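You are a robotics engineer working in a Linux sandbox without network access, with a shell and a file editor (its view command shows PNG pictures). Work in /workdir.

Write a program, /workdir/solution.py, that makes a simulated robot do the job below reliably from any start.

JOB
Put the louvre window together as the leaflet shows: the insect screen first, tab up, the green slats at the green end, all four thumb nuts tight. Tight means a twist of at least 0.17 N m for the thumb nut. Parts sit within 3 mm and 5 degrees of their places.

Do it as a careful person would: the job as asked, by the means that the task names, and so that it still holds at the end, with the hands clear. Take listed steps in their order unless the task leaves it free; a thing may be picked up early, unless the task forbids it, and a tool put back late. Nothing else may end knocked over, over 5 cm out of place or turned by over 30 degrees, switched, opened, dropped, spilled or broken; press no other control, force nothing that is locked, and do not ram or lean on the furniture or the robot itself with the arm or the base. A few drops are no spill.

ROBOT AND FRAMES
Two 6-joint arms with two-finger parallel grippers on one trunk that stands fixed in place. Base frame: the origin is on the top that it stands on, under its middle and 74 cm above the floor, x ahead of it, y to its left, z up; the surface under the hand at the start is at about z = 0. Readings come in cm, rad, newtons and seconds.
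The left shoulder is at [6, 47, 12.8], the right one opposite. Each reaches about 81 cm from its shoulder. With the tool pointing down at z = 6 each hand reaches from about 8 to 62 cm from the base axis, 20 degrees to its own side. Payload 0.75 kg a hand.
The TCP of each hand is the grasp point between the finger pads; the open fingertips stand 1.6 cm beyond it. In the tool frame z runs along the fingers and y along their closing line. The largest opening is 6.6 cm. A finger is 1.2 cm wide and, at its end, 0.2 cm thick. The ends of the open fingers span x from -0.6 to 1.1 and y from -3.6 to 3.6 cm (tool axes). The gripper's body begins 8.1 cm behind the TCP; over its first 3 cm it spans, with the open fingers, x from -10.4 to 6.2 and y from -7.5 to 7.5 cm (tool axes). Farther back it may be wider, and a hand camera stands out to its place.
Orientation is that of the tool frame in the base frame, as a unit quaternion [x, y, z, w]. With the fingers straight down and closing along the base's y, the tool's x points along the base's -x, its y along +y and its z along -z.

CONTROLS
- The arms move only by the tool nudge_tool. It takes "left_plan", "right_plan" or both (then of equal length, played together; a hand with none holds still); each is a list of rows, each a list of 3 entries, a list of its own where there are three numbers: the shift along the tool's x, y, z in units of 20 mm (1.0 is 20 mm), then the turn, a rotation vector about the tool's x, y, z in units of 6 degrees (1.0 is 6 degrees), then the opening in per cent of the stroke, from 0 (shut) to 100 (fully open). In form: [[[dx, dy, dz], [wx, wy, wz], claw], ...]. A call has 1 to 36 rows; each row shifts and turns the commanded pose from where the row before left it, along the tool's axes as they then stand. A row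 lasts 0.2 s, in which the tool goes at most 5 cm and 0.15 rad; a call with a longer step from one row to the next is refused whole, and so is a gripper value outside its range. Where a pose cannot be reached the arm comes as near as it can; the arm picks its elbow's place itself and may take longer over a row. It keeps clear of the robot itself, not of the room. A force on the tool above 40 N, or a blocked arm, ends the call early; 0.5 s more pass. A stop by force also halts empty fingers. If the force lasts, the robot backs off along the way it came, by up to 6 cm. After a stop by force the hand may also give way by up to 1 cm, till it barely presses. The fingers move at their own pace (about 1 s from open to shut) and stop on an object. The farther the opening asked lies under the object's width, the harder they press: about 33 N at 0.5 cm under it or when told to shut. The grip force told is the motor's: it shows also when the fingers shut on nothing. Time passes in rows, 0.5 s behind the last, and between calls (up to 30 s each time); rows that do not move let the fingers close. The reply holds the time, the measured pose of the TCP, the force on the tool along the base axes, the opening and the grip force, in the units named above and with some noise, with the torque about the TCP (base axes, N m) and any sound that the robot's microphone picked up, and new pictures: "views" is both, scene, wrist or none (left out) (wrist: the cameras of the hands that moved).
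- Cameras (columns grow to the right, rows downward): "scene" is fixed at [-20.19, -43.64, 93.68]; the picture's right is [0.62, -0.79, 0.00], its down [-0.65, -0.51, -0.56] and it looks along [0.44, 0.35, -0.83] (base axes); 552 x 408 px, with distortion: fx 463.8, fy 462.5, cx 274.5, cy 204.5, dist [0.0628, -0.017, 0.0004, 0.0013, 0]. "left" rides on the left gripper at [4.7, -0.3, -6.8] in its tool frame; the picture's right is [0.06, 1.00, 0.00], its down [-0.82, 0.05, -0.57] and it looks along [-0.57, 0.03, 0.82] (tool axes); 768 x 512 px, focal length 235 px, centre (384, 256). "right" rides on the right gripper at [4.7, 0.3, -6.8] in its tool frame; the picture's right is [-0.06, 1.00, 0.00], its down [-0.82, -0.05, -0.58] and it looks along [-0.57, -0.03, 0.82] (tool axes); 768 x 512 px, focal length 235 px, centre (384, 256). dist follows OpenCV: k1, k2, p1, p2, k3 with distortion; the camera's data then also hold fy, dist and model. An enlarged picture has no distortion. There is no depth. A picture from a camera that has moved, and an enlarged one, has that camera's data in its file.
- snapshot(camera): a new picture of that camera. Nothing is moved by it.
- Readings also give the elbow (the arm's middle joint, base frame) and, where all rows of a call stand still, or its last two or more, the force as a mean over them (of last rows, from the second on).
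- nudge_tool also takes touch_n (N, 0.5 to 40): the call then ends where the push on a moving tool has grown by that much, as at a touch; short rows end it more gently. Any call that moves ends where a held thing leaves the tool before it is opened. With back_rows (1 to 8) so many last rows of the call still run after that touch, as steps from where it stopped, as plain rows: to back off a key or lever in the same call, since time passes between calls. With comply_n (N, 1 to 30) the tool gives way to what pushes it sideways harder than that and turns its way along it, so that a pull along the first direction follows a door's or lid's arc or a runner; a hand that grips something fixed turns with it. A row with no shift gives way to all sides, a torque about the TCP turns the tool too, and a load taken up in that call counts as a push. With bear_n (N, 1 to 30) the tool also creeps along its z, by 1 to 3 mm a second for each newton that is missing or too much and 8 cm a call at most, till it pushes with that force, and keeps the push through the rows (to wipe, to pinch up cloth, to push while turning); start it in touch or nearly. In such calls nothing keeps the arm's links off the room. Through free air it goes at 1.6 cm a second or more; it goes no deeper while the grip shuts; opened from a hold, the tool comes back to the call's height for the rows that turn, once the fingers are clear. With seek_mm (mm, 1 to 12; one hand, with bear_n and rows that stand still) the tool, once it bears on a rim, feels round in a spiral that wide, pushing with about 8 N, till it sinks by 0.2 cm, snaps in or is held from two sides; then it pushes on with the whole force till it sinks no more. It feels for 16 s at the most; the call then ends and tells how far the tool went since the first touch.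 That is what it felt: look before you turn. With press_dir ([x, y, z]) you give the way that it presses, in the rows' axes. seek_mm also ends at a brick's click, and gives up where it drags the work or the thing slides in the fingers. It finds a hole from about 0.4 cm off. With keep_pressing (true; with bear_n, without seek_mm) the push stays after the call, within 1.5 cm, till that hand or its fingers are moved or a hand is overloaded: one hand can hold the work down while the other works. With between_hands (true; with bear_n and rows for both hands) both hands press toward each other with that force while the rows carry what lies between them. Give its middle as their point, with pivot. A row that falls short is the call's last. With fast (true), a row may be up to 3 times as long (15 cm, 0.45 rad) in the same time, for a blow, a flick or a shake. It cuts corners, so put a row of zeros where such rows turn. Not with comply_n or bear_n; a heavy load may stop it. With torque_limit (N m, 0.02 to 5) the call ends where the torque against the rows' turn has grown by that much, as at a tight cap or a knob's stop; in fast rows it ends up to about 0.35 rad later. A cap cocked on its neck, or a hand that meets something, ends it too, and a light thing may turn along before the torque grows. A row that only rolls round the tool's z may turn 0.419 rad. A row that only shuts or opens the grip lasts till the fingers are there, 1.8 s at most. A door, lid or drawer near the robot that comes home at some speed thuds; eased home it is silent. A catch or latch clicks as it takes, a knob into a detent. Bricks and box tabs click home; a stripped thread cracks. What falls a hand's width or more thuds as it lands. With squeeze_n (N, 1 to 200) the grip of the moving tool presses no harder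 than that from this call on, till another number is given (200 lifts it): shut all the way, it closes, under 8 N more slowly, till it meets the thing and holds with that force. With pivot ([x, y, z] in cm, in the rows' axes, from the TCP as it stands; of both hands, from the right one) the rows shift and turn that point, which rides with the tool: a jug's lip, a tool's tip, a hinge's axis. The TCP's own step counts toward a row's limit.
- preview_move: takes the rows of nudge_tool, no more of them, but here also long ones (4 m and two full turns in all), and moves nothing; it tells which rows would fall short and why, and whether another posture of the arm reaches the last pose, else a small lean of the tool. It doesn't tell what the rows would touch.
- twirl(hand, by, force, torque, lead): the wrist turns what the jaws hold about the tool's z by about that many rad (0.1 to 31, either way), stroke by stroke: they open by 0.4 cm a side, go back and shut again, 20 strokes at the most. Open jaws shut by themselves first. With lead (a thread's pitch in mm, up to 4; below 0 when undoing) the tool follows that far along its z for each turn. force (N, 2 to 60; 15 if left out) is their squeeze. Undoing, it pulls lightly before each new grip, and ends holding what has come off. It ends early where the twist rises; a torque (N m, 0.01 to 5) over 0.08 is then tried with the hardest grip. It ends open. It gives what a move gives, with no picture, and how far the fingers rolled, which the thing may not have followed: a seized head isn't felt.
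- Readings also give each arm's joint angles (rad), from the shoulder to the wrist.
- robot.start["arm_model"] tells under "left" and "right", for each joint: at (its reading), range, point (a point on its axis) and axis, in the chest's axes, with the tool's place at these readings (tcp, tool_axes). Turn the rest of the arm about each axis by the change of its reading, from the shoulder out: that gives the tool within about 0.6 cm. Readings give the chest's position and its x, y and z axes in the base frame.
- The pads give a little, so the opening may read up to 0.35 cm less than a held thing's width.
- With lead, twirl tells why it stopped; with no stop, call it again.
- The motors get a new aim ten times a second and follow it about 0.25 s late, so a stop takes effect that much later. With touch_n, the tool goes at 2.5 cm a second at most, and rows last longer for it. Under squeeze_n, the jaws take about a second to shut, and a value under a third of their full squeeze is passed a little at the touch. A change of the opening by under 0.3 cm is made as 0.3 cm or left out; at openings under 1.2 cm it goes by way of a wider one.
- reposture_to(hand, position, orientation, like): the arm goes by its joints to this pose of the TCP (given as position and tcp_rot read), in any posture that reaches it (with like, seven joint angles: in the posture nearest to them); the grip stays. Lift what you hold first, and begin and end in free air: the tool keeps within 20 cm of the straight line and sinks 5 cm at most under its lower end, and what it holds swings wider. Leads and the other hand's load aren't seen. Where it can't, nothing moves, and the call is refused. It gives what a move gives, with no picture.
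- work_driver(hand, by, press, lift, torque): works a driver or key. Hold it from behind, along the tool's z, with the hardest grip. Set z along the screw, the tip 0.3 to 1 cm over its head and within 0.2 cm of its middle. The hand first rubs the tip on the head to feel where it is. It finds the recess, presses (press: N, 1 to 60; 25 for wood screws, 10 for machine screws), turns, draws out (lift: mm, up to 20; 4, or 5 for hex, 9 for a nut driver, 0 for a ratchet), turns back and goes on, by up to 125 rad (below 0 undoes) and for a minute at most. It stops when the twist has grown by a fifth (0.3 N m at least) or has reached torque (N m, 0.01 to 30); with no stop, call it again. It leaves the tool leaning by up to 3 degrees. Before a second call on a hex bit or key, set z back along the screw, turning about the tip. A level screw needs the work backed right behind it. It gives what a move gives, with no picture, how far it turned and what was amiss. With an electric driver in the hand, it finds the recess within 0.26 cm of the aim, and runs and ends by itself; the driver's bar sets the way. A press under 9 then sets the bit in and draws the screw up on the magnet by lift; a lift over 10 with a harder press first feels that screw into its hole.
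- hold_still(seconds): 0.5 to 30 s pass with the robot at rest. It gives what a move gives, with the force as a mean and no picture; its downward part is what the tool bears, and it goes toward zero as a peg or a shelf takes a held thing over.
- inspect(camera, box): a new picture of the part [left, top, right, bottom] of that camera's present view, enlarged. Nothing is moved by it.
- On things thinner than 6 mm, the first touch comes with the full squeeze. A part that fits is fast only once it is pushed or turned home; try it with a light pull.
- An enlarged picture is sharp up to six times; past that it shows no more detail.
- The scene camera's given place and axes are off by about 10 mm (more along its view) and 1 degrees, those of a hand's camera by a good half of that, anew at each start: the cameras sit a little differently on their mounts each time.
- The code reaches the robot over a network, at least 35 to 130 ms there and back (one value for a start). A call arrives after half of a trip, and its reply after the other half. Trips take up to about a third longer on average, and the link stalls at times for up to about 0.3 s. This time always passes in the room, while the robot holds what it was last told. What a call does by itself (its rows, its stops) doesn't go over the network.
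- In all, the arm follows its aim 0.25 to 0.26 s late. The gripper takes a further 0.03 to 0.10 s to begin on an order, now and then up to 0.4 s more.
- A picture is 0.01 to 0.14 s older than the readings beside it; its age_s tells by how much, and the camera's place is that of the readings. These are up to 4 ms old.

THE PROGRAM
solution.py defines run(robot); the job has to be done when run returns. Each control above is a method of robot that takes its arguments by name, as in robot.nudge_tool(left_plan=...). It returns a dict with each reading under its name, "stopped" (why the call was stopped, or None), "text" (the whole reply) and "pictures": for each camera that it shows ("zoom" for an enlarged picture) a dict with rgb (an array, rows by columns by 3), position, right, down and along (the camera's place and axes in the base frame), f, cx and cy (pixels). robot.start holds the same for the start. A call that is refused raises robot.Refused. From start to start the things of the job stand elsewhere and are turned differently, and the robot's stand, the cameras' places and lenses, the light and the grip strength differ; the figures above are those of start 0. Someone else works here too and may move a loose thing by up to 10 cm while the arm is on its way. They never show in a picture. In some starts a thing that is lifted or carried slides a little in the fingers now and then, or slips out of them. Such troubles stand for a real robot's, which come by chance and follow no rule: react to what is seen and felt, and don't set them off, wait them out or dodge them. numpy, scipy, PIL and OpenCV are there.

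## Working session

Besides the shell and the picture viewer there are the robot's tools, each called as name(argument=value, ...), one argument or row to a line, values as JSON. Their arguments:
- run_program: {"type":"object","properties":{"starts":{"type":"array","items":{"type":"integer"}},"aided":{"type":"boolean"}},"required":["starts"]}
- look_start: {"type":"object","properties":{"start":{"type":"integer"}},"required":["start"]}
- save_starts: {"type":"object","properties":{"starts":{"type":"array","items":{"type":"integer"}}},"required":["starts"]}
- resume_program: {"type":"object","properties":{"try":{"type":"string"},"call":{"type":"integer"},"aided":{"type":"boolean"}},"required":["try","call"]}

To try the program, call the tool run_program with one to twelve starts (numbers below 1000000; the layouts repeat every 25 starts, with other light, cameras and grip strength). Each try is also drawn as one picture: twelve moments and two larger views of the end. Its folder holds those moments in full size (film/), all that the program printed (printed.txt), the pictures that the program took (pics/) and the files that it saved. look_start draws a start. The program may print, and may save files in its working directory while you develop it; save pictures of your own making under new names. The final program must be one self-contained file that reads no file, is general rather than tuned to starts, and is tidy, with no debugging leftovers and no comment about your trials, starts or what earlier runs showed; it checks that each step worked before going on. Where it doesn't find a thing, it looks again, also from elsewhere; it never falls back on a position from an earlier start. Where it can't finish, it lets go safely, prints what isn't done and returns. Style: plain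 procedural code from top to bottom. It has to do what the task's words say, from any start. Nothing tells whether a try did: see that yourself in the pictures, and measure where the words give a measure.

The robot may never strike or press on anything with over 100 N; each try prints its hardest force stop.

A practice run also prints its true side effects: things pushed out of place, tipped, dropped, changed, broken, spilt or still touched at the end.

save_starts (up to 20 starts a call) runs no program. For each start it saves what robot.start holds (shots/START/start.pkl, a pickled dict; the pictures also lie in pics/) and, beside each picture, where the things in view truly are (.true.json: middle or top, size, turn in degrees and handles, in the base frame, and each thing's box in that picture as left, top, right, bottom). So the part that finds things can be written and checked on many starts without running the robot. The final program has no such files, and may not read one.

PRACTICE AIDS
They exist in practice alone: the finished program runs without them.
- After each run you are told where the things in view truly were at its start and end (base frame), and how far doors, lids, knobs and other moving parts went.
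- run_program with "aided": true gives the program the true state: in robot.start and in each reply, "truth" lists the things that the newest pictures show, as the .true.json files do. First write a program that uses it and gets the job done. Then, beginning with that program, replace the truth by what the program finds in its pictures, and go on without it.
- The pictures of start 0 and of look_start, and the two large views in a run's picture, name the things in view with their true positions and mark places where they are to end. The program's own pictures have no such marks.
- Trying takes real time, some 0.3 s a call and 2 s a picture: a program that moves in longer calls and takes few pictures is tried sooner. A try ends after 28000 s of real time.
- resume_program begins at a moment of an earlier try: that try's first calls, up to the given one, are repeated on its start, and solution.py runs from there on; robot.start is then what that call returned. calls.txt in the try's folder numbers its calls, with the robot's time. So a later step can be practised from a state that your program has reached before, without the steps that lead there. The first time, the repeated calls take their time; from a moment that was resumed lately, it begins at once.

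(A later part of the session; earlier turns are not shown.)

```bash
cd /workdir && cat src/a_base.py src/b_shapes.py src/e_seeing.py
```

```text
import cv2
import numpy as np
from scipy.optimize import least_squares
from scipy.spatial.transform import Rotation

# ---------------------------------------------------------------- geometry (cm, rad)

EX, EY, EZ = np.eye(3)
DEG = np.pi / 180


def turn(vector):
    return cv2.Rodrigues(np.array(vector, float))[0]


def rotvec(R):
    return Rotation.from_matrix(R).as_rotvec()


def pose(position=(0, 0, 0), R=np.eye(3)):
    T = np.eye(4)
    T[:3, :3], T[:3, 3] = R, position
    return T


def flat(x, y, yaw, z=0.0):
    return pose((x, y, z), turn(EZ * yaw))


def inv(T):
    return pose(-T[:3, :3].T @ T[:3, 3], T[:3, :3].T)


def apply(T, points):
    return np.asarray(points, float) @ T[:3, :3].T + T[:3, 3]


def shifted(T, by):
    return pose(T[:3, 3] + by, T[:3, :3])


def yaw_of(T):
    return np.arctan2(T[1, 0], T[0, 0])


def wrap(angle):
    return (angle + np.pi) % (2 * np.pi) - np.pi


def unit(v):
    return v / np.maximum(np.linalg.norm(v, axis=-1, keepdims=True), 1e-9)


def gap(A, B):
    """Distance and angle between two poses."""
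    return np.linalg.norm(A[:3, 3] - B[:3, 3]), np.linalg.norm(rotvec(A[:3, :3].T @ B[:3, :3]))


def between(A, B, share):
    R = A[:3, :3] @ turn(rotvec(A[:3, :3].T @ B[:3, :3]) * share)
    return pose(A[:3, 3] + (B[:3, 3] - A[:3, 3]) * share, R)


# ---------------------------------------------------------------- shapes of the parts

# An edge is sought as a step in one of these colour mixes; ANY takes a step of any colour.
ANY, BRIGHT, DARK, GREEN, GREY, BRASS = range(6)
MIXES = np.array([[0, 0, 0], [.1, .3, .6], [-.5, -.3, -.2], [-1.2, 1.2, 0], [-1, 0, 1.3], [1, .3, -1]])

FRAME_L, FRAME_W, FRAME_H = 13.3, 11.0, 7.2     # half length, half width, height; +x is the green end
BAR_IN, LINER_IN, LINER_FOOT = 8.8, 8.0, 2.3
RAIL_IN, RAIL_H, LEDGE_IN, LEDGE_H = 12.5, 4.45, 7.0, 0.5
STUD_X, STUD_Y, STUD_TOP = 10.0, 9.5, 8.8
GROOVE_PITCH, GROOVE_SLOPE, GROOVE_HALF = 3.9, 50 * DEG, 0.19
GROOVE_END = np.array([11.57, 0, 2.73])         # the bottom of the groove next to the green end
GROOVE_DOWN = np.array([np.cos(GROOVE_SLOPE), 0, -np.sin(GROOVE_SLOPE)])
GROOVE_UP = np.array([np.sin(GROOVE_SLOPE), 0, np.cos(GROOVE_SLOPE)])
MOUTH = (-4.25, -3.3)                           # its lips along the frame, from its bottom
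SLAT = (8.7, 0.15, 5.6)                         # half length, half thickness, height
LYING = pose((0, SLAT[2] / 2, SLAT[1]), turn(EX * 90 * DEG))     # a slat's pose in the axes of one that lies flat
BOARD_HALF, BOARD_H, SLOT_PITCH, SLOT_FOOT = (9.7, 12.2), 1.8, 4.2, 0.5
STRIP, STRIP_REST = (13.3, 1.55, 0.8), 1.2
SCREEN_L, SCREEN_W, SCREEN_H, SCREEN_RIM = 12.35, 7.85, 0.5, 1.0
TAB_HALF, TAB_TOP = (0.3, 2.0), 1.9
NUT_R, NUT_H, NUT_RING, HUB_R, HUB_H = 1.22, 1.6, 0.62, 0.8, 0.45
SEAT = FRAME_H + STRIP[2]                       # the height of a nut's base when it is screwed down
PITCH, TIGHT = 0.1 / (2 * np.pi), 0.17          # the thread's cm a radian; N m


def line(a, b, faces, inside, mix, outline=False, step=0.5):
    """Sample rows of an edge: place, direction, two face normals, the side that the mix is high on."""
    a, b = np.array(a, float), np.array(b, float)
    count = max(1, round(np.linalg.norm(b - a) / step))
    places = a + np.outer((np.arange(count) + 0.5) / count, b - a)
    rest = np.concatenate([unit(b - a), faces[0], faces[-1], inside, [mix, outline]])
    return np.hstack([places, np.tile(rest, (count, 1))])


def prism(corners, low, high, mix, step=0.5):
    """The outline edges of an upright prism with corners in counter-clockwise order."""
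    corners = [np.array([x, y, 0.0]) for x, y in corners]
    rows = []
    for before, a, b in zip(np.roll(corners, 1, 0), corners, np.roll(corners, -1, 0)):
        out, last = unit(np.cross(b - a, EZ)), unit(np.cross(a - before, EZ))
        rows += [line(a + EZ * high, b + EZ * high, [out, EZ], -out - EZ, mix, True, step),
                 line(a + EZ * low, b + EZ * low, [out, -EZ], EZ - out, mix, True, step),
                 line(a + EZ * low, a + EZ * high, [out, last], -out - last, mix, True, step)]
    return rows


def oblong(half_x, half_y, x=0.0, y=0.0):
    return [(x + half_x, y + half_y), (x - half_x, y + half_y), (x - half_x, y - half_y), (x + half_x, y - half_y)]


def circle(radius, count, x=0.0, y=0.0):
    return [(x + radius * np.cos(a), y + radius * np.sin(a)) for a in np.arange(count) * 2 * np.pi / count]


def painted(corners, z, mix, sign=1, step=0.5):
    """The border of a level patch, with the mix high inside it (or outside, for sign -1)."""
    corners = [np.array([x, y, z]) for x, y in corners]
    return [line(a, b, [EZ], sign * np.cross(EZ, b - a), mix, False, step)
            for a, b in zip(corners, np.roll(corners, -1, 0))]


def shape(edges, boxes):
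    """Edges to look for, and boxes (low corner, high corner) that hide what is behind them."""
    return {"edges": np.vstack(edges), "boxes": np.sort(np.array(boxes, float), axis=1)}


def placed(form, T):
    """A shape as it stands at this pose; its boxes hold for quarter turns only."""
    edges = form["edges"].copy()
    edges[:, :15] = (edges[:, :15].reshape(-1, 3) @ T[:3, :3].T).reshape(-1, 15)
    edges[:, :3] += T[:3, 3]
    return shape([edges], apply(T, form["boxes"]))


def frame_shape():
    L, W, H = FRAME_L, FRAME_W, FRAME_H
    edges, boxes = [], []
    for s in (1, -1):
        side, bar, liner = s * EY, s * BAR_IN, s * LINER_IN
        boxes += [[(-L, liner, 0), (L, s * W, H)], [(-L, s * LEDGE_IN, 0), (L, liner, LEDGE_H)],
                  [(s * RAIL_IN, -LINER_IN, 0), (s * L, LINER_IN, RAIL_H)]]
        edges += [line((-L, s * W, H), (L, s * W, H), [EZ, side], -side, ANY),
                  line((-L, bar, H), (L, bar, H), [EZ], side, BRIGHT),
                  line((-L, s * W, 0), (L, s * W, 0), [side], EZ, ANY, step=1.5),
                  line((-RAIL_IN, liner, LINER_FOOT), (RAIL_IN, liner, LINER_FOOT), [-side], EZ, DARK, step=1),
                  line((-RAIL_IN, s * LEDGE_IN, LEDGE_H), (RAIL_IN, s * LEDGE_IN, LEDGE_H), [EZ], side, GREY, step=1)]
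        for e in (1, -1):
            end = e * EX
            edges += [line((e * L, bar, H), (e * L, s * W, H), [EZ, end], -end, ANY, step=0.25),
                      line((e * L, liner, H), (e * L, bar, H), [EZ, end], -end, ANY, True, 0.25),
                      line((e * L, s * W, 0), (e * L, s * W, H), [side, end], -end - side, ANY, True),
                      line((e * L, liner, RAIL_H), (e * L, liner, H), [-side, end], side - end, ANY, True)]
            edges += prism(circle(0.29, 8, e * STUD_X, s * STUD_Y), H + 0.2, STUD_TOP - 0.1, ANY, 0.35)[2::3]
        lip = L
        for k in range(6):
            foot = GROOVE_END + (-k * GROOVE_PITCH, liner, 0)
            for w in (1, -1):
                wall = foot + w * GROOVE_HALF * GROOVE_UP
                edges.append(line(wall, wall - 5.2 * GROOVE_DOWN, [-side], -w * GROOVE_UP, DARK, step=0.7))
            x = foot[0] + MOUTH[1]
            edges += [line((x, liner, H), (x, bar, H), [EZ], EX, ANY, step=0.25),
                      line((x, liner, H), (lip, liner, H), [EZ, -side], side, ANY)]
            lip = foot[0] + MOUTH[0]
    for e, mix in ((1, GREEN), (-1, GREY)):
        for x, face in ((e * L, e * EX), (e * RAIL_IN, -e * EX)):
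            edges.append(line((x, -LINER_IN, RAIL_H), (x, LINER_IN, RAIL_H), [EZ, face], -face - EZ, mix, True))
    edges += [line((L, -LINER_IN, 0), (L, LINER_IN, 0), [EX], EZ, GREEN, step=1)]
    return shape(edges, boxes)


def screen_shape():
    edges = prism(oblong(SCREEN_L, SCREEN_W), 0, SCREEN_H, ANY)
    edges += prism(oblong(*TAB_HALF), SCREEN_H, TAB_TOP, BRIGHT, 0.25)
    edges += [line((e * TAB_HALF[0], -TAB_HALF[1], SCREEN_H), (e * TAB_HALF[0], TAB_HALF[1], SCREEN_H),
                   [e * EX], EZ, BRIGHT, step=0.25) for e in (1, -1)]
    return shape(edges, [[(-SCREEN_L, -SCREEN_W, 0), (SCREEN_L, SCREEN_W, SCREEN_H)],
                         [(-TAB_HALF[0], -TAB_HALF[1], 0), (*TAB_HALF, TAB_TOP)]])


def slat_shape(mix):
    x, y, z = SLAT
    return shape(prism(oblong(x, y), 0, z, mix, 0.4), [[(-x, -y, 0), SLAT]])


def rack_shape(slats):
    """The board with these slats standing in it."""
    (x, y, z), standing = SLAT, {slat["number"]: slat["mix"] for slat in slats}
    edges, boxes = painted(oblong(*BOARD_HALF), BOARD_H, ANY, step=0.8), [[(-BOARD_HALF[0], -BOARD_HALF[1], 0), (*BOARD_HALF, BOARD_H)]]
    for number in range(6):
        across = slot(number)[1, 3]
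        if number in standing:
            edges += prism(oblong(x, y, 0, across), BOARD_H, SLOT_FOOT + z, standing[number], 0.5)[::3]
            edges += prism(oblong(x, y, 0, across), BOARD_H, SLOT_FOOT + z, ANY, 0.5)[2::3]
            boxes.append([(-x, across - y, BOARD_H), (x, across + y, SLOT_FOOT + z)])
        else:
            edges += painted(oblong(x + 0.2, y + 0.05, 0, across), BOARD_H, DARK, step=1.0)
    return shape(edges, boxes)


def slot(number):
    """The pose on the board of a slat in this slot."""
    return pose((0, (number - 2.5) * SLOT_PITCH, SLOT_FOOT))


def strip_shape():
    x, y, z = STRIP
    edges = prism(oblong(x, y), 0, z, BRIGHT, 0.4)
    for e in (1, -1):
        edges += painted(circle(0.41, 10, e * STUD_X), z, DARK)
    return shape(edges, [[(-x, -y, 0), STRIP]])


def nut_shape(upside_down):
    low, high, brass = (0.06, NUT_H - HUB_H - 0.05, HUB_R) if upside_down else (HUB_H, NUT_H - 0.08, NUT_RING)
    edges = prism(circle(NUT_R, 20), low, high, DARK) + painted(circle(brass, 20), NUT_H, BRASS)
    return shape(edges, [[(-x, -y, low), (x, y, high + 0.08)] for x, y in ((0.85, 0.85), (1.15, 0.45), (0.45, 1.15))])


def wheel_shape():
    """A nut that stands on its rim, with its axis along x."""
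    knob = shape(prism(circle(NUT_R, 24), -0.53, 0.53, ANY, 0.25), [[(-0.85, -0.85, -0.53), (0.85, 0.85, 0.53)]])
    plan = np.vstack(painted(oblong(0.6, NUT_R), NUT_H, ANY, step=0.25))
    return dict(placed(knob, pose(EZ * (NUT_R + 0.05), turn(EY * 90 * DEG))), plan=plan)


# One finger, with y counted outward from its tip's inner face: the edges of its outline, and convex pieces.
FINGER_EDGES = [((0.73, 0.23, 1.6), (1.55, 1.94, -2.36), EY), ((0.6, -0.03, 1.6), (-0.23, -0.03, 1.6), -EY),
                ((-0.23, -0.03, 1.6), (-2.36, 0.57, -4.34), -EY)]
FINGER_PIECES = [
    [(0.6, -0.03, 1.6), (-0.23, -0.03, 1.6), (0.73, 0.23, 1.6), (1.74, 0.45, -3.3), (1.74, 2.35, -3.3),
     (-2.9, 0.7, -5.8), (-2.9, 2.5, -5.8), (1.3, 0.7, -6), (1.3, 2.5, -6)],
    [(x, y, z) for y in (0.55, 2.5) for x, z in ((1.2, -3.3), (1.95, -4.1), (2.3, -4.8), (2.3, -5.5), (2, -6.1), (0, -6))],
    [(x, y, z) for x in (-2.2, 2) for y in (0.65, 2.5) for z in (-5.9, -8.1)]]
# The hand as it is opened for a nut: at several heights its extent along x and its half width.
HAND = [(1.6, (-0.3, 0.7), 2.25), (-0.8, (-1.1, 1.2), 3.3), (-3.3, (-2, 1.8), 4.4), (-5.5, (-2.9, 6.2), 4.5)]


def finger_shape(width):
    edges = []
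    for side in (1, -1):
        for a, b, out in FINGER_EDGES:
            a, b = [(np.array(end) + EY * width / 2) * (1, side, 1) for end in (a, b)]
            edges += [line(a, b, [EX - EZ], -side * out, mix, step=0.07 if a[2] == b[2] else 0.25) for mix in (DARK, GREY)]
    return {"edges": np.vstack(edges), "boxes": []}


# ---------------------------------------------------------------- looking with the hand cameras

def picture_view(picture):
    R = Rotation.from_matrix(np.array([picture["right"], picture["down"], picture["along"]]).T).as_matrix()
    image = cv2.GaussianBlur(np.asarray(picture["rgb"], np.float32), (0, 0), 0.6)
    return {"T": pose(picture["position"], R), "f": picture["f"], "image": image,
            "centre": np.array([picture["cx"], picture["cy"]]) - 0.5, "mask": np.zeros(image.shape[:2], bool)}


def look(*arms):
    """One view from each of these hands, with the pixels that the robot hides masked."""
    reply = arms[0]["robot"].nudge_tool(**{arm["name"] + "_plan": still_rows(arm, 1) for arm in arms}, views="wrist")
    note_reply(arms[0], reply)
    views = []
    for arm in arms:
        view, other = picture_view(reply["pictures"][arm["name"]]), arm["other"]
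        view.update(T=arm["tool"] @ arm["mount"], tool=arm["tool"], q=arm["q"], width=arm["width"])
        body = apply(other["tool"], [(x, y, z) for x, y in oblong(7.5, 5.5, -1.5) for z in (-8.1, -20)])
        view["mask"] = (cover(view, finger_pieces(arm["tool"], arm["width"]), 5)
                        | cover(view, finger_pieces(other["tool"], other["width"]) + [body], 3))
        views.append(view)
    return views


def find_mount(arm, views):
    """Places the camera on its hand by the outline of the fingers in these pictures."""
    fingers, best = {"T": np.eye(4), "shape": finger_shape(views[0]["width"])}, (0.0, arm["mount"])
    for depth in (0, -1, 1):
        T = arm["mount"] @ pose(EZ * depth)
        trial = [dict(view, T=T, mask=np.zeros_like(view["mask"])) for view in views]
        fit(trial, [fingers], [freedom(trial, T, 0.6, 0)], reach=50)
        share = fit(trial, [fingers], [freedom(trial, trial[0]["T"], 0.2, 0.5 * DEG)], reach=8)[0][0]
        best = max(best, (share, trial[0]["T"]), key=lambda item: item[0])
    dev_log("mount", arm["name"], best[0], best[1][:3, 3]) #DEV
    arm["mount"] = best[1]


def viewpoint(target, yaw, dip, distance):
    """The tool pose from which the camera sees the target just below the fingertips."""
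    T = upright(0, 0, 0, yaw, np.pi / 2 - dip - 20 * DEG)
    sight = turn(EZ * yaw) @ (np.cos(dip), 0, -np.sin(dip))
    return shifted(T, target - distance * sight - apply(T, (4.7, 0, -6.8)))


def level_freedom(things, shift, spin):
    return freedom(things, things[0]["T"], (shift, shift, 0), (0, 0, spin))


def merit(result):
    """One figure for a fit: matched edge samples, less the share that any pose would match."""
    return (result[0] - 0.45) * result[1] ** 0.75


def best_fit(view, thing, guesses, others=(), play=(0.15, 0.3 * DEG), reach=12):
    """Tries the thing at each guess; gives the best result, with the poses of the thing and of the camera."""
    best = ((0.0, 0), thing["T"], view["T"])
    for guess in guesses:
        eye, trial = dict(view), dict(thing, T=guess)
        spin = {"nut": 0, "wheel": 8}.get(thing["kind"], 3) * DEG
        freedoms = [level_freedom([trial], 0.6, spin), freedom([eye], view["tool"], *play)]
        result = fit([eye], [trial], freedoms, others, reach)[0]
        if result[1] and (not best[0][1] or merit(result) > merit(best[0])):
            best = (result, trial["T"], eye["T"])
    return best


def frame_in_view(view, frame, known, play):
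    """The fit of the frame in one view, tried end for end and a groove's pitch to either side."""
    reach = 24 if play[0] > 0.3 else 12
    best = best_fit(view, frame, [frame["T"]] if known else [], (), play, reach)
    if best[0][0] < 0.62:
        guesses = search(view, frame, 22, np.arange(-90, 90, 4) * DEG, 4)
        best = best_fit(view, frame, guesses + [T @ flat(0, 0, np.pi) for T in guesses], (), play, reach)
    turns = [best[1] @ flat(k * GROOVE_PITCH, 0, end) for k in (0, 1, -1) for end in (0, np.pi)]
    return best_fit(dict(view, T=best[2]), frame, turns, (), play, 6)


def fit_errors(arms, sightings, frame):
    """Solves for the arms' joint offsets, the tilt of their cameras and the frame's place, from sightings of
    the frame: (arm, joint angles, camera pose relative to the frame)."""
    def mount(arm, tilt):
        return pose(EZ * TIPS, turn(tilt)) @ pose(-EZ * TIPS) @ arm["mount"]

    def misses(x):
        out = [x[:24] / np.tile([2 * DEG] * 6 + [0.1] * 3 + [0.4 * DEG] * 3, 2)]
        for arm, q, camera in sightings:
            own = x[:12] if arm is arms[0] else x[12:24]
            seen = flat(*x[24:]) @ camera @ inv(mount(arm, own[9:]))
            out.append(twist(true_pose(arm, q, own[:9]), seen) / ([0.1] * 3 + [0.25 * DEG] * 3))
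        return np.concatenate(out)

    x = np.concatenate([np.zeros(24), frame["T"][:2, 3], [yaw_of(frame["T"])]])
    x = least_squares(misses, x, loss="soft_l1", f_scale=2, x_scale="jac").x
    frame["T"] = flat(*x[24:])
    for arm, own in zip(arms, (x[:12], x[12:24])):
        arm["errors"], arm["tilted mount"] = own[:9], mount(arm, own[9:])
        arm["tool"] = true_pose(arm, arm["q"])
    return np.abs(misses(x)[24:]).reshape(-1, 6).max(1)


def park(arm):
    rest = upright(24, 36 * arm["side"], 22, 0)
    if gap(arm["tool"], rest)[0] > 2:
        travel(arm, rest, 20)


def calibrate(arms, frame):
    """Finds the frame, and from views of it in several postures learns how each arm errs."""
    sightings = []
    for arm in arms[::-1]:
        park(arm["other"])
        inward, seen, views = -arm["side"], 0, []
        for yaw, dip, distance in ((0, 70, 31), (90, 60, 30), (45, 45, 38), (90, 40, 42), (0, 55, 27), (125, 60, 30),
                                   (60, 70, 34), (20, 50, 36)):
            if seen == 6:
                break
            goal = viewpoint(frame["T"][:3, 3] + EZ * 5, inward * yaw * DEG, dip * DEG, distance)
            travel(arm, in_reach(arm, goal), 18)
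            view = look(arm)[0]
            views.append(view)
            play = (0.2, 0.8 * DEG) if seen > 1 else (0.6, 2.5 * DEG)
            result, place, camera = frame_in_view(view, frame, bool(sightings), play)
            dev_log("frame seen", arm["name"], result, place[:2, 3], yaw_of(place) / DEG) #DEV
            dev_draw([dict(view, T=camera)], [dict(frame, T=place)]) #DEV
            if result[0] < 0.55 or result[1] < 200:
                continue
            if not sightings:
                frame["T"] = place
            sightings.append((arm, view["q"], inv(place) @ camera))
            seen += 1
            fit_errors(arms, sightings, frame)
        if seen < 3:
            raise RuntimeError("the frame was not found")
        find_mount(arm, views[:4])
    worst = fit_errors(arms, sightings, frame)
    dev_log("calibrated", worst, [(arm["errors"][:6] / DEG, arm["errors"][6:]) for arm in arms], frame["T"][:2, 3], yaw_of(frame["T"]) / DEG) #DEV
    for arm in arms:
        arm["mount"] = arm["tilted mount"]


def wake(robot):
    """The two arms, with their cameras placed by the fingers in the first pictures."""
    arms = [new_arm(robot, name) for name in ("left", "right")]
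    for arm, other in zip(arms, arms[::-1]):
        view = dict(picture_view(robot.start["pictures"][arm["name"]]), width=arm["width"])
        arm["other"], arm["mount"] = other, inv(arm["tool"]) @ view["T"]
        find_mount(arm, [view])
    for arm in arms:
        resync(arm)
    return arms
```

```bash
cd /workdir && cat src/c_vision.py src/d_arms.py
```

```text
# ---------------------------------------------------------------- pictures

def project(view, points):
    """Pixel places and depths of points of the base frame."""
    local = apply(inv(view["T"]), points)
    depth = np.maximum(local[..., 2], 1e-3)
    return local[..., :2] / depth[..., None] * view["f"] + view["centre"], local[..., 2]


def finger_pieces(tool, width):
    return [apply(tool, (np.array(piece) + EY * width / 2) * (1, side, 1))
            for piece in FINGER_PIECES for side in (1, -1)]


def cover(view, pieces, margin):
    """Mask of the pixels that these convex pieces hide."""
    mask = np.zeros(view["image"].shape[:2], np.uint8)
    for piece in pieces:
        pixels, depth = project(view, piece)
        if (depth > 0.5).sum() > 2:
            hull = cv2.convexHull(np.clip(pixels[depth > 0.5], -9000, 9000).astype(np.int32))
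            cv2.fillConvexPoly(mask, hull, 1)
            cv2.polylines(mask, [hull], True, 1, 2 * margin + 1)
    return mask.astype(bool)


def tint(view, points):
    """The colour that these points have in the picture, relative to their brightness."""
    columns, rows = np.clip(project(view, points)[0], 0, np.array(view["mask"].shape[::-1]) - 1).astype(int).T
    colours = view["image"][rows, columns][~view["mask"][rows, columns]]
    return np.median(colours / (colours.mean(1, keepdims=True) + 10), axis=0) if len(colours) > 6 else np.full(3, np.nan)


def solids(things):
    """The boxes of these things and of the parts built into them, each set with the way into its own axes."""
    parts = [(thing["T"] @ part["place"], part) for thing in things for part in thing.get("parts", ())]
    return [(inv(T), thing["shape"]["boxes"]) for T, thing in [(thing["T"], thing) for thing in things] + parts]


def inside(point, things):
    """Whether a point lies within the outer bounds of one of these things."""
    return any(((apply(into, point) > boxes.min((0, 1))) & (apply(into, point) < boxes.max((0, 1)))).all()
               for into, boxes in solids(things))


def first_hit(eye, rays, things):
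    """How many of their own lengths these rays go before they meet a box of one of these things."""
    out = np.full(len(rays), np.inf)
    for into, boxes in solids(things):
        start, ray = apply(into, eye), rays @ into[:3, :3].T
        ray = np.where(np.abs(ray) < 1e-9, 1e-9, ray)
        for low, high in boxes:
            a, b = (low + 0.04 - start) / ray, (high - 0.04 - start) / ray
            enter, leave = np.minimum(a, b).max(1), np.maximum(a, b).min(1)
            out = np.where((enter < leave) & (leave > 0), np.minimum(out, enter), out)
    return out


def visible_edges(view, thing, things):
    """Place, pixel, pixel normal (toward the high side) and colour mix of each edge sample in sight."""
    rows, R, eye = thing["shape"]["edges"], thing["T"][:3, :3], view["T"][:3, 3]
    places = apply(thing["T"], rows[:, :3])
    sight = unit(eye - places)
    front = [np.sum(rows[:, k:k + 3] @ R.T * sight, 1) > 0 for k in (6, 9)]
    pixels, depth = project(view, places)
    height, width = view["mask"].shape
    keep = np.where(rows[:, 16] > 0, front[0] ^ front[1], front[0] | front[1]) & (depth > 1)
    keep &= (pixels > 3).all(1) & (pixels < (width - 4, height - 4)).all(1)
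    keep &= np.linalg.norm(np.cross(rows[:, 3:6] @ R.T, sight), axis=1) > 0.2
    keep[keep] = ~view["mask"][pixels[keep, 1].astype(int), pixels[keep, 0].astype(int)]
    keep[keep] = first_hit(eye, places[keep] - eye, things) >= 1
    rows, places, pixels = rows[keep], places[keep], pixels[keep]
    along = unit(project(view, places + 0.01 * rows[:, 3:6] @ R.T)[0] - pixels)
    normals = along[:, ::-1] * (1, -1)
    inward = project(view, places + 0.01 * rows[:, 12:15] @ R.T)[0] - pixels
    normals *= np.where(np.sum(inward * normals, 1) < 0, -1, 1)[:, None]
    return places, pixels, normals, rows[:, 15].astype(int)


def step_size(change):
    """How large a change of colour is; a change of hue counts for more than one of brightness."""
    return 0.58 * np.linalg.norm(2.2 * change - 1.2 * change.mean(-1, keepdims=True), axis=-1)


def edge_candidates(view, pixels, normals, mixes, reach):
    """Offsets (pixels) and strengths (0 to 1) of the best colour steps across each sample."""
    steps = np.arange(-reach - 2, reach + 3)
    line_up = pixels[:, None] + steps[:, None] * normals[:, None]
    profile = 0
    for aside in (-1.5, 0, 1.5):
        grid = (line_up + aside * (normals[:, None, ::-1] * (1, -1))).astype(np.float32)
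        profile = profile + cv2.remap(view["image"], grid, None, cv2.INTER_CUBIC, borderMode=cv2.BORDER_REPLICATE) / 3
    blocked = cv2.remap(view["mask"].view(np.uint8), line_up.astype(np.float32), None, cv2.INTER_NEAREST, borderValue=1)
    slope = profile[:, 2:] - profile[:, :-2]
    step = np.where(mixes[:, None] == ANY, step_size(slope), np.einsum("nkc,nc->nk", slope, MIXES[mixes]))
    before, here, after = step[:, :-2], step[:, 1:-1], step[:, 2:]
    contrast = np.maximum(here, 0) / (profile[:, 2:-2].mean(2) + 30)
    strength = np.where((here >= before) & (here > after) & (blocked[:, 2:-2] == 0),
                        contrast ** 2 / (contrast ** 2 + 0.1 ** 2), 0)
    offset = steps[2:-2] + 0.5 * (after - before) / np.maximum(2 * here - before - after, 1e-6)
    best = np.argsort(-strength, axis=1)[:, :2 + reach // 5]
    return np.clip(np.take_along_axis(offset, best, 1), -99, 99), np.take_along_axis(strength, best, 1)


def freedom(movers, about, shift, tilt):
    """Lets the movers go together, by about so much along and round the axes of the pose `about`."""
    spread = np.concatenate([np.broadcast_to(shift, 3), np.broadcast_to(tilt, 3)])
    basis = np.kron(np.eye(2), about[:3, :3]) * spread
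    return {"movers": movers, "origin": about[:3, 3].copy(), "basis": basis[:, spread > 0]}


def linearise(views, sought, things, freedoms, reach):
    """For all samples: how each freedom moves them across their edge, their candidates, and whose they are."""
    blocks = []
    for v, view in enumerate(views):
        axes, eye = view["T"][:3, :3], view["T"][:3, 3]
        for t, thing in enumerate(sought):
            places, pixels, normals, mixes = visible_edges(view, thing, things)
            if not len(places):
                continue
            depth = (places - eye) @ axes[:, 2]
            tip = -np.sum(normals * (pixels - view["centre"]), 1)
            pull = np.column_stack([normals * view["f"], tip]) @ axes.T / depth[:, None]
            columns = []
            for free in freedoms:
                sign = sum((mover is thing) - (mover is view) for mover in free["movers"])
                columns.append(sign * np.hstack([pull, np.cross(places - free["origin"], pull)]) @ free["basis"])
            offsets, strengths = edge_candidates(view, pixels, normals, mixes, reach)
            blocks.append((np.hstack(columns), offsets, strengths, np.full(len(places), t), np.full(len(places), v)))
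    return [np.concatenate(part) for part in zip(*blocks)]


def climb(rates, offsets, strengths, guesses, done, widths):
    """Moves each guess uphill while the catch round the edges narrows; gives guesses, scores and matches."""
    for width in widths:
        for _ in range(3):
            miss = offsets - (guesses @ rates.T)[:, :, None]
            match = strengths * np.exp(-0.5 * (miss / width) ** 2)
            weight = match / np.maximum(match.sum(2, keepdims=True), 1.0) / max(width, 1.2) ** 2
            normal = (rates.T * weight.sum(2)[:, None]) @ rates + np.eye(len(done))
            force = (weight * miss).sum(2) @ rates - guesses - done
            guesses = guesses + np.linalg.solve(normal, force[..., None])[..., 0]
    match = match.max(2)
    return guesses, match.sum(1) - 2 * ((guesses + done) ** 2).sum(1), match


def fit(views, sought, freedoms, others=(), reach=12):
    """Moves cameras and things within their freedoms till the edges of the sought things lie on those in the
    pictures. Gives, for each sought thing, the share of its edge samples that match and their number."""
    things = list(sought) + list(others)
    done = np.zeros(sum(free["basis"].shape[1] for free in freedoms))
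    rounds = [(reach, 24), (max(reach // 2, 4), 12), (4, 1), (3, 1)]
    for span, tries in rounds if reach > 4 else rounds[2:]:
        samples = linearise(views, sought, things, freedoms, span)
        if not samples:
            return [(0.0, 0)] * len(sought)
        rates, offsets, strengths, owner, _ = samples
        guesses = np.zeros((tries, len(done)))
        if tries > 1:
            cloud = np.random.default_rng(span).normal(size=(600, len(done)))
            cloud *= min(1.0, 0.4 * span / (np.sqrt(np.mean((cloud @ rates.T) ** 2)) + 1e-9))
            few = slice(None, None, max(1, len(rates) // 250))
            miss = offsets[few] - (cloud @ rates[few].T)[:, :, None]
            worth = (strengths[few] * np.exp(-0.5 * (miss / (span / 6)) ** 2)).max(2).sum(1)
            guesses[1:] = cloud[np.argsort(-worth)[:tries - 1]]
        widths = np.geomspace(span / 4, 1.0, 4) if tries > 1 else (1.0, 0.7)
        guesses, scores, match = climb(rates, offsets, strengths, guesses, done, widths)
        step, match = guesses[scores.argmax()], match[scores.argmax()]
        done += step
        for free in freedoms:
            twist, step = free["basis"] @ step[:free["basis"].shape[1]], step[free["basis"].shape[1]:]
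            R = turn(twist[3:])
            motion = pose(free["origin"] + twist[:3] - R @ free["origin"], R)
            for mover in free["movers"]:
                mover["T"] = motion @ mover["T"]
    return [(match[owner == t].sum() / max((owner == t).sum(), 1), int((owner == t).sum())) for t in range(len(sought))]


def step_across(slopes, angle, mix, signed=True):
    """The strength (0 to 1) of a colour step across each pixel in this direction, from its slopes along x and y."""
    c, s = np.cos(angle), np.sin(angle)
    along, aside = c * slopes[0] + s * slopes[1], c * slopes[1] - s * slopes[0]
    along, aside = [step_size(slope) if mix == ANY else slope @ MIXES[mix] for slope in (along, aside)]
    step = np.maximum((along if signed else np.abs(along)) - 1.5 * np.abs(aside), 0).astype(np.float32) ** 2
    return step / (step + 0.15 ** 2)


def search(view, thing, radius, yaws, count):
    """Likely poses of a level thing round its last place, from its top edges in the picture redrawn as a plan."""
    cell, centre, z = 0.25, thing["T"][:2, 3], thing["T"][2, 3]
    rows, slack = thing["shape"].get("plan", thing["shape"]["edges"]), 2 if thing["kind"] in ("frame", "screen") else 1
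    rows = rows[np.abs(rows[:, 5]) < 0.1]
    top, band = {"screen": (SCREEN_H, 0.02), "frame": (FRAME_H + 0.2, 0.7)}.get(thing["kind"], (rows[:, 2].max(), 0.02))
    rows = rows[np.abs(rows[:, 2] - top) < band]
    rows = rows[::max(1, len(rows) // 70)]
    rim, size = int(np.linalg.norm(rows[:, :2], axis=1).max() / cell) + 2, 2 * int(radius / cell) + 1
    axis = (np.arange(size + 2 * rim) - rim - size // 2) * cell
    ground = np.stack(np.broadcast_arrays(centre[0] + axis, centre[1] + axis[:, None], z + top), 2)
    pixels, depth = project(view, ground)
    pixels = np.clip(pixels, -9, 9000).astype(np.float32)
    plan = cv2.remap(cv2.GaussianBlur(view["image"], (0, 0), 1.0), pixels, None, cv2.INTER_LINEAR)
    unseen = cv2.remap(view["mask"].view(np.uint8), pixels, None, cv2.INTER_NEAREST, borderValue=1) | (depth < 1)
    unseen = cv2.dilate(unseen, np.ones((3, 3))) > 0
    level = cv2.blur(plan.mean(2), (3, 3))[..., None] + 30
    slopes = [cv2.Sobel(plan, -1, *order) / 4 / level for order in ((1, 0), (0, 1))]
    steps, found = {}, []
    for yaw in yaws:
        R = turn(EZ * yaw)
        across = np.cross(EZ, rows[:, 3:6])
        across = across * np.sign(np.sum(across * rows[:, 12:15], 1))[:, None] @ R.T
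        ways = np.rint(np.arctan2(across[:, 1], across[:, 0]) / np.pi * 8).astype(int) % 16
        score = 0
        for (x, y, _), way, mix in zip(np.rint(rows[:, :3] @ R.T / cell).astype(int) + rim, ways, rows[:, 15]):
            if (way, mix) not in steps:
                step = np.where(unseen, np.float32(0), step_across(slopes, way * np.pi / 8, int(mix)))
                step = cv2.dilate(step, np.ones((2 * slack + 1, 2 * slack + 1)))
                steps[way, mix] = np.where(unseen, np.float32(0.3), step)
            score = score + steps[way, mix][y:y + size, x:x + size]
        score = cv2.GaussianBlur(score / len(rows), (0, 0), slack)
        peaks = np.argwhere((score == cv2.dilate(score, np.ones((7, 7)))) & (score > 0.36))
        found += [(score[y, x], flat(centre[0] + axis[x + rim], centre[1] + axis[y + rim], yaw, z)) for y, x in peaks]
    best = []
    for _, T in sorted(found, key=lambda item: -item[0])[:600]:
        if len(best) < count and all(np.abs(apply(T, rows[::9, :3]) - apply(other, rows[::9, :3])).max() > 1.5
                                     and (thing["kind"] != "nut" or gap(T, other)[0] > 1.5) for other in best):
            best.append(T)
    return best


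def strange_edges(view, others, mix):
    """At half size: the depth of the known things and the table, and for eight directions the colour steps that
    their edges do not explain."""
    image, eye = cv2.pyrDown(view["image"]), view["T"][:3, 3]
    pixels = 2 * np.indices(image.shape[1::-1]).T.reshape(-1, 2)
    rays = np.column_stack([(pixels - view["centre"]) / view["f"], np.ones(len(pixels))]) @ view["T"][:3, :3].T
    nearness = np.maximum(1 / first_hit(eye, rays, others), -rays[:, 2] / eye[2]).reshape(image.shape[:2])
    known = cv2.dilate((np.abs(cv2.Laplacian(nearness, -1)) > 1e-6).view(np.uint8), np.ones((3, 3)))
    for other in others:
        for pixel in visible_edges(view, other, others)[1]:
            cv2.circle(known, np.rint(pixel / 2).astype(int), 3, 1, -1)
    masked = np.pad(view["mask"][2:-2:2, 2:-2:2], 1, constant_values=True)
    slopes = [cv2.Sobel(image, -1, *order) / 4 / (image.mean(2, keepdims=True) + 30) for order in ((1, 0), (0, 1))]
    steps = []
    for way in np.arange(8) * np.pi / 8:
        step = step_across(slopes, way, mix, False)
        steps.append(np.where(masked, 0.3, step * np.where(known, 0.5, 1)).astype(np.float32))
    return 1 / np.maximum(nearness, 1e-3), steps


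def search_fallen(views, thing, others, centre, count):
    """Likely poses of a plate that lies, leans or stands anywhere round a place: a swarm of poses is bred toward
    those whose outline runs along unexplained edges."""
    rng, (half_x, half_y, top) = np.random.default_rng(0), thing["shape"]["boxes"][0, 1]
    outline = np.vstack(painted(oblong(half_x, half_y), top, ANY, step=(half_x + half_y) / 9)).astype(np.float32)
    maps, size = [strange_edges(view, others, int(thing["shape"]["edges"][0, 15])) for view in views], 60000
    spins = Rotation.from_euler("xyz", np.column_stack([
        rng.uniform(-1.7, 1.7, size) * rng.integers(0, 2, size), rng.normal(0, 0.15, size), rng.uniform(0, np.pi, size)]))
    places = np.append(centre[:2], 0) + rng.normal(0, 7, (size, 3)) * (1, 1, 0) + np.outer(rng.uniform(0, 3, size) ** 2, EZ)
    for blur, kept in ((4, 3000), (3, 1500), (3, 800), (2, 500), (2, 300), (1, 200), (1, 100), (1, 100)):
        R = spins.as_matrix().astype(np.float32)
        points = (R @ outline[:, :3].T).swapaxes(1, 2)
        places[:, 2] = np.maximum(places[:, 2], -points[..., 2].min(1))
        points, ways, score = points + places[:, None].astype(np.float32), (R @ outline[:, 3:6].T).swapaxes(1, 2), 0
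        for view, (depths, steps) in zip(views, maps):
            steps = np.array([cv2.GaussianBlur(cv2.dilate(step, np.ones((2 * blur - 1,) * 2)), (0, 0), blur / 2) for step in steps])
            pixels, depth = project(view, points)
            run = project(view, points + 0.1 * ways)[0] - pixels
            way = np.rint(np.arctan2(run[..., 0], -run[..., 1]) * 8 / np.pi).astype(int) % 8
            x, y = np.clip(np.rint(pixels / 2), 0, np.array(depths.shape[::-1]) - 1).astype(int).transpose(2, 0, 1)
            worth = np.where(depth > depths[y, x] + 1, 0, steps[way, y, x] - 0.3)
            breadth = np.abs(np.sum(unit(places - view["T"][:3, 3]) * R[:, :, 2], 1))
            length = np.clip(np.linalg.norm(run, axis=2) * depth * 10 / view["f"], 0, 1)
            score = score + (worth * length).sum(1) * np.minimum(0.5 + 1.5 * breadth, 1)
        order = np.argsort(-score)
        cells = np.rint(np.column_stack([places / 2, np.abs(R[:, :, 2]) * 2, np.abs(R[:, :2, 0]) * 3]))[order]
        _, first = np.unique(cells, axis=0, return_index=True)
        parents = order[np.sort(first)[:kept]]
        best = [pose(places[k], spins[k].as_matrix()) for k in parents[:count]]
        brood = np.tile(parents, 12000 // len(parents))
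        change = rng.normal(0, blur, (len(brood), 6)) * (np.arange(len(brood)) >= len(parents))[:, None]
        change *= rng.uniform(0, 1, change.shape) < 0.5
        places = places[brood] + spins[brood].apply(change[:, :3] * (0.5, 0.25, 0.25))
        spins = spins[brood] * Rotation.from_rotvec(change[:, 3:] * (0.4 / half_y, 0.2 / half_x, 0.2 / half_x))
    return best


# ---------------------------------------------------------------- arms

JOINTS = [0, 1, 3, 4, 5, 6]
DOWN = np.diag([-1.0, 1.0, -1.0])
TIPS, WRIST, STROKE = 1.6, 20.0, 6.6            # fingertips beyond the TCP, wrist behind it, largest opening
STRAIGHTEST_ELBOW = 0.45


def new_arm(robot, name):
    model, start = robot.start["arm_model"][name], robot.start
    arm = {key: np.array(model[key], float)[JOINTS] for key in ("at", "point", "axis", "range")}
    arm["axis"] = unit(arm["axis"])
    arm["range"][2, 0] = STRAIGHTEST_ELBOW
    arm.update(robot=robot, name=name, side=1 if name == "left" else -1, held=None, opening=100.0,
               chest=pose(start["chest position"]), errors=np.zeros(9), learnt=np.zeros((2, 6)),
               home=pose(model["tcp"], Rotation.from_matrix(np.array(model["tool_axes"]).T).as_matrix()))
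    take_reading(arm, start)
    arm["aim"], arm["command"] = arm["q"], forward(arm, arm["q"])[0]
    arm["shoulder"] = apply(arm["chest"], arm["point"][1])
    return arm


def forward(arm, q):
    """The tool pose that these joint angles read as, and its Jacobian."""
    T, axes, points = arm["chest"], [], []
    for axis, point, angle in zip(arm["axis"], arm["point"], q - arm["at"]):
        axes.append(T[:3, :3] @ axis)
        points.append(apply(T, point))
        R = turn(axis * angle)
        T = T @ pose(point - R @ point, R)
    T = T @ arm["home"]
    return T, np.hstack([np.cross(axes, T[:3, 3] - points), axes]).T


def twist(A, B):
    """The shift and turn, in base axes, that lead from pose A to pose B."""
    return np.concatenate([B[:3, 3] - A[:3, 3], rotvec(B[:3, :3] @ A[:3, :3].T)])


def solve(arm, T, q):
    for _ in range(40):
        now, J = forward(arm, q)
        miss = twist(now, T)
        if np.abs(miss).max() < 2e-4:
            return q
        step = np.linalg.lstsq(J, miss, rcond=None)[0]
        q = q + step / max(1, np.abs(step).max() / 0.3)
    return None


def true_pose(arm, q, errors=None):
    """Where the tool really is; the errors are six joint offsets and a shift of the arm's foot."""
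    errors = arm["errors"] if errors is None else errors
    return shifted(forward(arm, q + errors[:6])[0], errors[6:9])


def joints_for(arm, T, near=None):
    """The joint readings at which the tool is really at T, or None if that is out of reach."""
    offsets = arm["errors"][:6]
    q = solve(arm, shifted(T, -arm["errors"][6:]), (arm["q"] if near is None else near) + offsets)
    if q is not None and (q - offsets > arm["range"][:, 0]).all() and (q - offsets < arm["range"][:, 1] - 0.03).all():
        return q - offsets
    return None


def take_reading(arm, reply):
    name = arm["name"]
    angles = np.array(reply[name + "_joint angles"])[JOINTS]
    q = solve(arm, pose(reply[name + "_position"], Rotation.from_quat(reply[name + "_tcp_rot"]).as_matrix()), angles)
    arm["q"] = angles if q is None or np.abs(q - angles).max() > 0.01 else q
    arm["tool"], arm["width"] = true_pose(arm, arm["q"]), reply[name + "_width"]
    if arm["held"]:
        arm["held"]["T"] = arm["tool"] @ arm["grip"]


def lag(arm, q, way):
    """How far each joint comes to rest from its aim, going up (way 1) or down (way -1)."""
    radius = np.linalg.norm(forward(arm, q)[1][:3, 0])
    rising = np.array([-5, 0, -3, -4, -5, -6]) / 1000 + arm["learnt"][0]
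    falling = np.array([5, 0.92 * radius, 14, 4, 6, 6]) / 1000 + arm["learnt"][1]
    return np.where(way > 0, rising, falling)


def rows_to(arm, T):
    start, (distance, angle) = arm["command"], gap(arm["command"], T)
    count, rows = max(1, int(np.ceil(max(distance / 4.5, angle / 0.14)))), []
    for k in range(1, count + 1):
        there = between(start, T, k / count)
        step, arm["command"] = inv(arm["command"]) @ there, there
        rows.append([(step[:3, 3] / 2).tolist(), (rotvec(step[:3, :3]) / DEG / 6).tolist(), arm["opening"]])
    return rows


def still_rows(arm, count):
    return [[[0, 0, 0], [0, 0, 0], arm["opening"]]] * count


def note_reply(arm, reply):
    """Takes the readings over, and raises where a part was lost or the arm did not get through its move."""
    take_reading(arm, reply)
    take_reading(arm["other"], reply)
    short = "out of reach" in reply["text"]
    if reply["stopped"] or short:
        arm["aim"] = idle_aim(arm)
        arm["command"] = forward(arm, arm["aim"])[0]
        dev_log("STOP", arm["name"], reply["stopped"] or "short") #DEV
    dev_reply(arm, reply) #DEV
    for hand in (arm, arm["other"]):
        if hand["held"] and hand["width"] < max(0.4 * hand["held width"], hand["held width"] - 1.2):
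            part, hand["held"] = hand["held"], None
            dev_log("NOTE lost", part["kind"], hand["tool"][:3, 3], "from", part["taken from"][:3, 3]) #DEV
            raise RuntimeError(f"the {part['kind']} slipped out of the fingers")
    if short or (reply["stopped"] and "torque grew" not in reply["stopped"]):
        raise RuntimeError(f"the {arm['name']} hand was stopped on its way")
    return reply


def send(arm, rows, **options):
    for first in range(0, len(rows), 36):
        plan = {arm["name"] + "_plan": rows[first:first + 36]}
        reply = note_reply(arm, arm["robot"].nudge_tool(**plan, **options))
        if reply["stopped"]:
            break
    return reply


def follow(arm, path, free=True, rest=0, **options):
    """Takes the tool through these true poses, one a row, with each joint led by its friction lag."""
    q = stuck = arm["q"]
    aim = np.clip(arm["aim"], q - lag(arm, q, -1), q - lag(arm, q, 1))
    way, run, aims = np.zeros(6), np.zeros(6), []
    for goal in path:
        q = joints_for(arm, goal, q)
        if q is None:
            raise RuntimeError(f"the {arm['name']} hand cannot reach {goal[:3, 3].round(1)}")
        onward = np.sign(q - stuck) == way
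        moving = onward | (np.abs(q - stuck) > 0.0012)
        run = np.where(moving & ~onward, 0, run) + moving * np.abs(q - stuck)
        way = np.where(moving, np.sign(q - stuck), way)
        aim, stuck = np.where(moving, q - lag(arm, q, way), aim), np.where(moving, q, stuck)
        aims.append(aim)
    arm["aim"] = aim
    rows = [row for aim in aims for row in rows_to(arm, forward(arm, aim)[0])]
    send(arm, rows + still_rows(arm, rest), **options)
    if free:
        miss = np.where(run > 0.006, np.clip(arm["q"] - stuck, -0.015, 0.015), 0)
        arm["learnt"] = np.clip(arm["learnt"] + miss * np.where([way > 0, way < 0], 0.5, 0.25), -0.025, 0.025)


def straight(A, B, step=2.0):
    """Poses along a straight line, eased at both ends."""
    distance, angle = gap(A, B)
    count = int(np.ceil(max(distance / step, angle / min(0.09, step / 15)))) + 1
    shares = np.arange(1, count + 1) / count
    return [between(A, B, share - 0.1 * np.sin(2 * np.pi * share)) for share in shares]


def move(arm, *goals, step=2.0, free=True):
    starts = [arm["tool"], *goals]
    follow(arm, [T for A, B in zip(starts, goals) for T in straight(A, B, step)], free)


def idle_aim(arm):
    """The aim that pulls no joint either way."""
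    return arm["q"] - (lag(arm, arm["q"], 1) + lag(arm, arm["q"], -1)) / 2


def relax(arm):
    arm["aim"] = idle_aim(arm)
    return send(arm, rows_to(arm, forward(arm, arm["aim"])[0]))


def resync(arm):
    """Gives the arm an absolute aim where it is, as the relative rows drift; for free air only."""
    aim = idle_aim(arm)
    T = forward(arm, aim)[0]
    try:
        reply = arm["robot"].reposture_to(hand=arm["name"], position=T[:3, 3].tolist(), like=np.insert(aim, 2, 0).tolist(),
                                          orientation=Rotation.from_matrix(T[:3, :3]).as_quat().tolist())
    except arm["robot"].Refused:
        dev_log("NOTE resync refused", arm["name"], arm["tool"][:3, 3], arm["q"]) #DEV
        DEV["calls"] += 1 #DEV
        return
    arm["aim"], arm["command"], arm["learnt"] = aim, T, arm["learnt"] - 0.5 * arm["learnt"].mean(0)
    note_reply(arm, reply)


def upright(x, y, z, yaw, lean=0.0):
    """A tool pose whose camera looks along `yaw`, with the fingers leaning that way from straight down."""
    return pose((x, y, z), turn(EZ * yaw) @ turn(-EY * lean) @ DOWN)


def bearing(arm, point):
    return np.arctan2(*(point - arm["shoulder"])[1::-1])


def in_reach(arm, T):
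    """This pose, leant and shifted to or from the shoulder as far as the arm needs to get there."""
    out = (T[:3, 3] - arm["shoulder"]) * (1, 1, 0)
    T, way, out = shifted(T, unit(out) * max(11 - np.linalg.norm(out), 0)), np.sign(np.linalg.norm(out) - 30), unit(out)
    for k in range(30):
        R = turn(np.cross(out, EZ) * way * min(k, 12) * 2.5 * DEG) @ T[:3, :3]
        leant = pose(T[:3, 3] - out * way * max(k - 12, 0), R)
        wrist = leant[:3, 3] - WRIST * R[:, 2] - arm["shoulder"]
        if np.linalg.norm(wrist) < 59.0 and (way > 0 or wrist @ out > 16.5):
            break
    return leant


def travel(arm, goal, height=15.0):
    """Goes up to a safe height, over and down to the goal; the wrist turns the way its range allows."""
    start = arm["tool"]
    top = max(height, goal[2, 3])
    raised = shifted(start, EZ * max(top - start[2, 3], 0) * (start[2, 3] < height))
    over = shifted(goal, EZ * (top - goal[2, 3]))
    path = [in_reach(arm, T) for T in straight(start, raised)] if start[2, 3] < height - 0.5 else []
    first, last = joints_for(arm, in_reach(arm, raised)), posture(arm, in_reach(arm, over))
    if first is None or last is None:
        raise RuntimeError(f"the {arm['name']} hand has no way to {goal[:3, 3].round(1)}")
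    count = max(len(straight(raised, over)), int(np.abs(last - first).max() / 0.09))
    for share in np.arange(1, count + 1) / count:
        share -= 0.1 * np.sin(2 * np.pi * share)
        R = true_pose(arm, first + (last - first) * share)[:3, :3]
        path.append(in_reach(arm, pose(clear_of_foot(arm, between(raised, over, share)[:3, 3], goal, start), R)))
    if top - goal[2, 3] > 0.1:
        path += [in_reach(arm, T) for T in straight(over, goal)[:-1]] + [goal]
    follow(arm, path)
    resync(arm)


def clear_of_foot(arm, point, *ends):
    """Pushes a point of a path out to where the hand passes well clear of the arm's own foot."""
    least = min([22.0] + [np.linalg.norm((T[:3, 3] - arm["shoulder"])[:2]) for T in ends])
    out = (point - arm["shoulder"]) * (1, 1, 0)
    return point + unit(out) * max(least - np.linalg.norm(out), 0)


def posture(arm, T):
    """Joint angles for a pose with the elbow up, or None if that is out of reach."""
    swing, sense = bearing(arm, T[:3, 3] - WRIST * T[:3, 2]), arm["axis"][0, 2]
    yaw = np.arctan2(-T[1, 0] - T[0, 1], T[1, 1] - T[0, 0])
    return joints_for(arm, T, np.array([sense * swing, 0.1, 1.5, 0, 1.4, sense * wrap(swing - yaw)]))


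def roll(arm, to, step=0.4, **options):
    """Turns the last joint alone to this angle."""
    angle = to - arm["aim"][5]
    count = max(1, int(np.ceil(abs(angle) / step)))
    arm["aim"] = arm["aim"] + angle * np.eye(6)[5]
    about = angle * np.sign(arm["axis"][5] @ arm["home"][:3, 2])
    arm["command"] = arm["command"] @ flat(0, 0, about)
    return send(arm, [[[0, 0, 0], [0, 0, about / count / DEG / 6], arm["opening"]]] * count, **options)


def set_grip(arm, width, **options):
    """Opens or shuts the fingers to this width."""
    arm["opening"] = float(np.clip(width / STROKE * 100, 0, 100))
    return send(arm, still_rows(arm, 2), **options)
```

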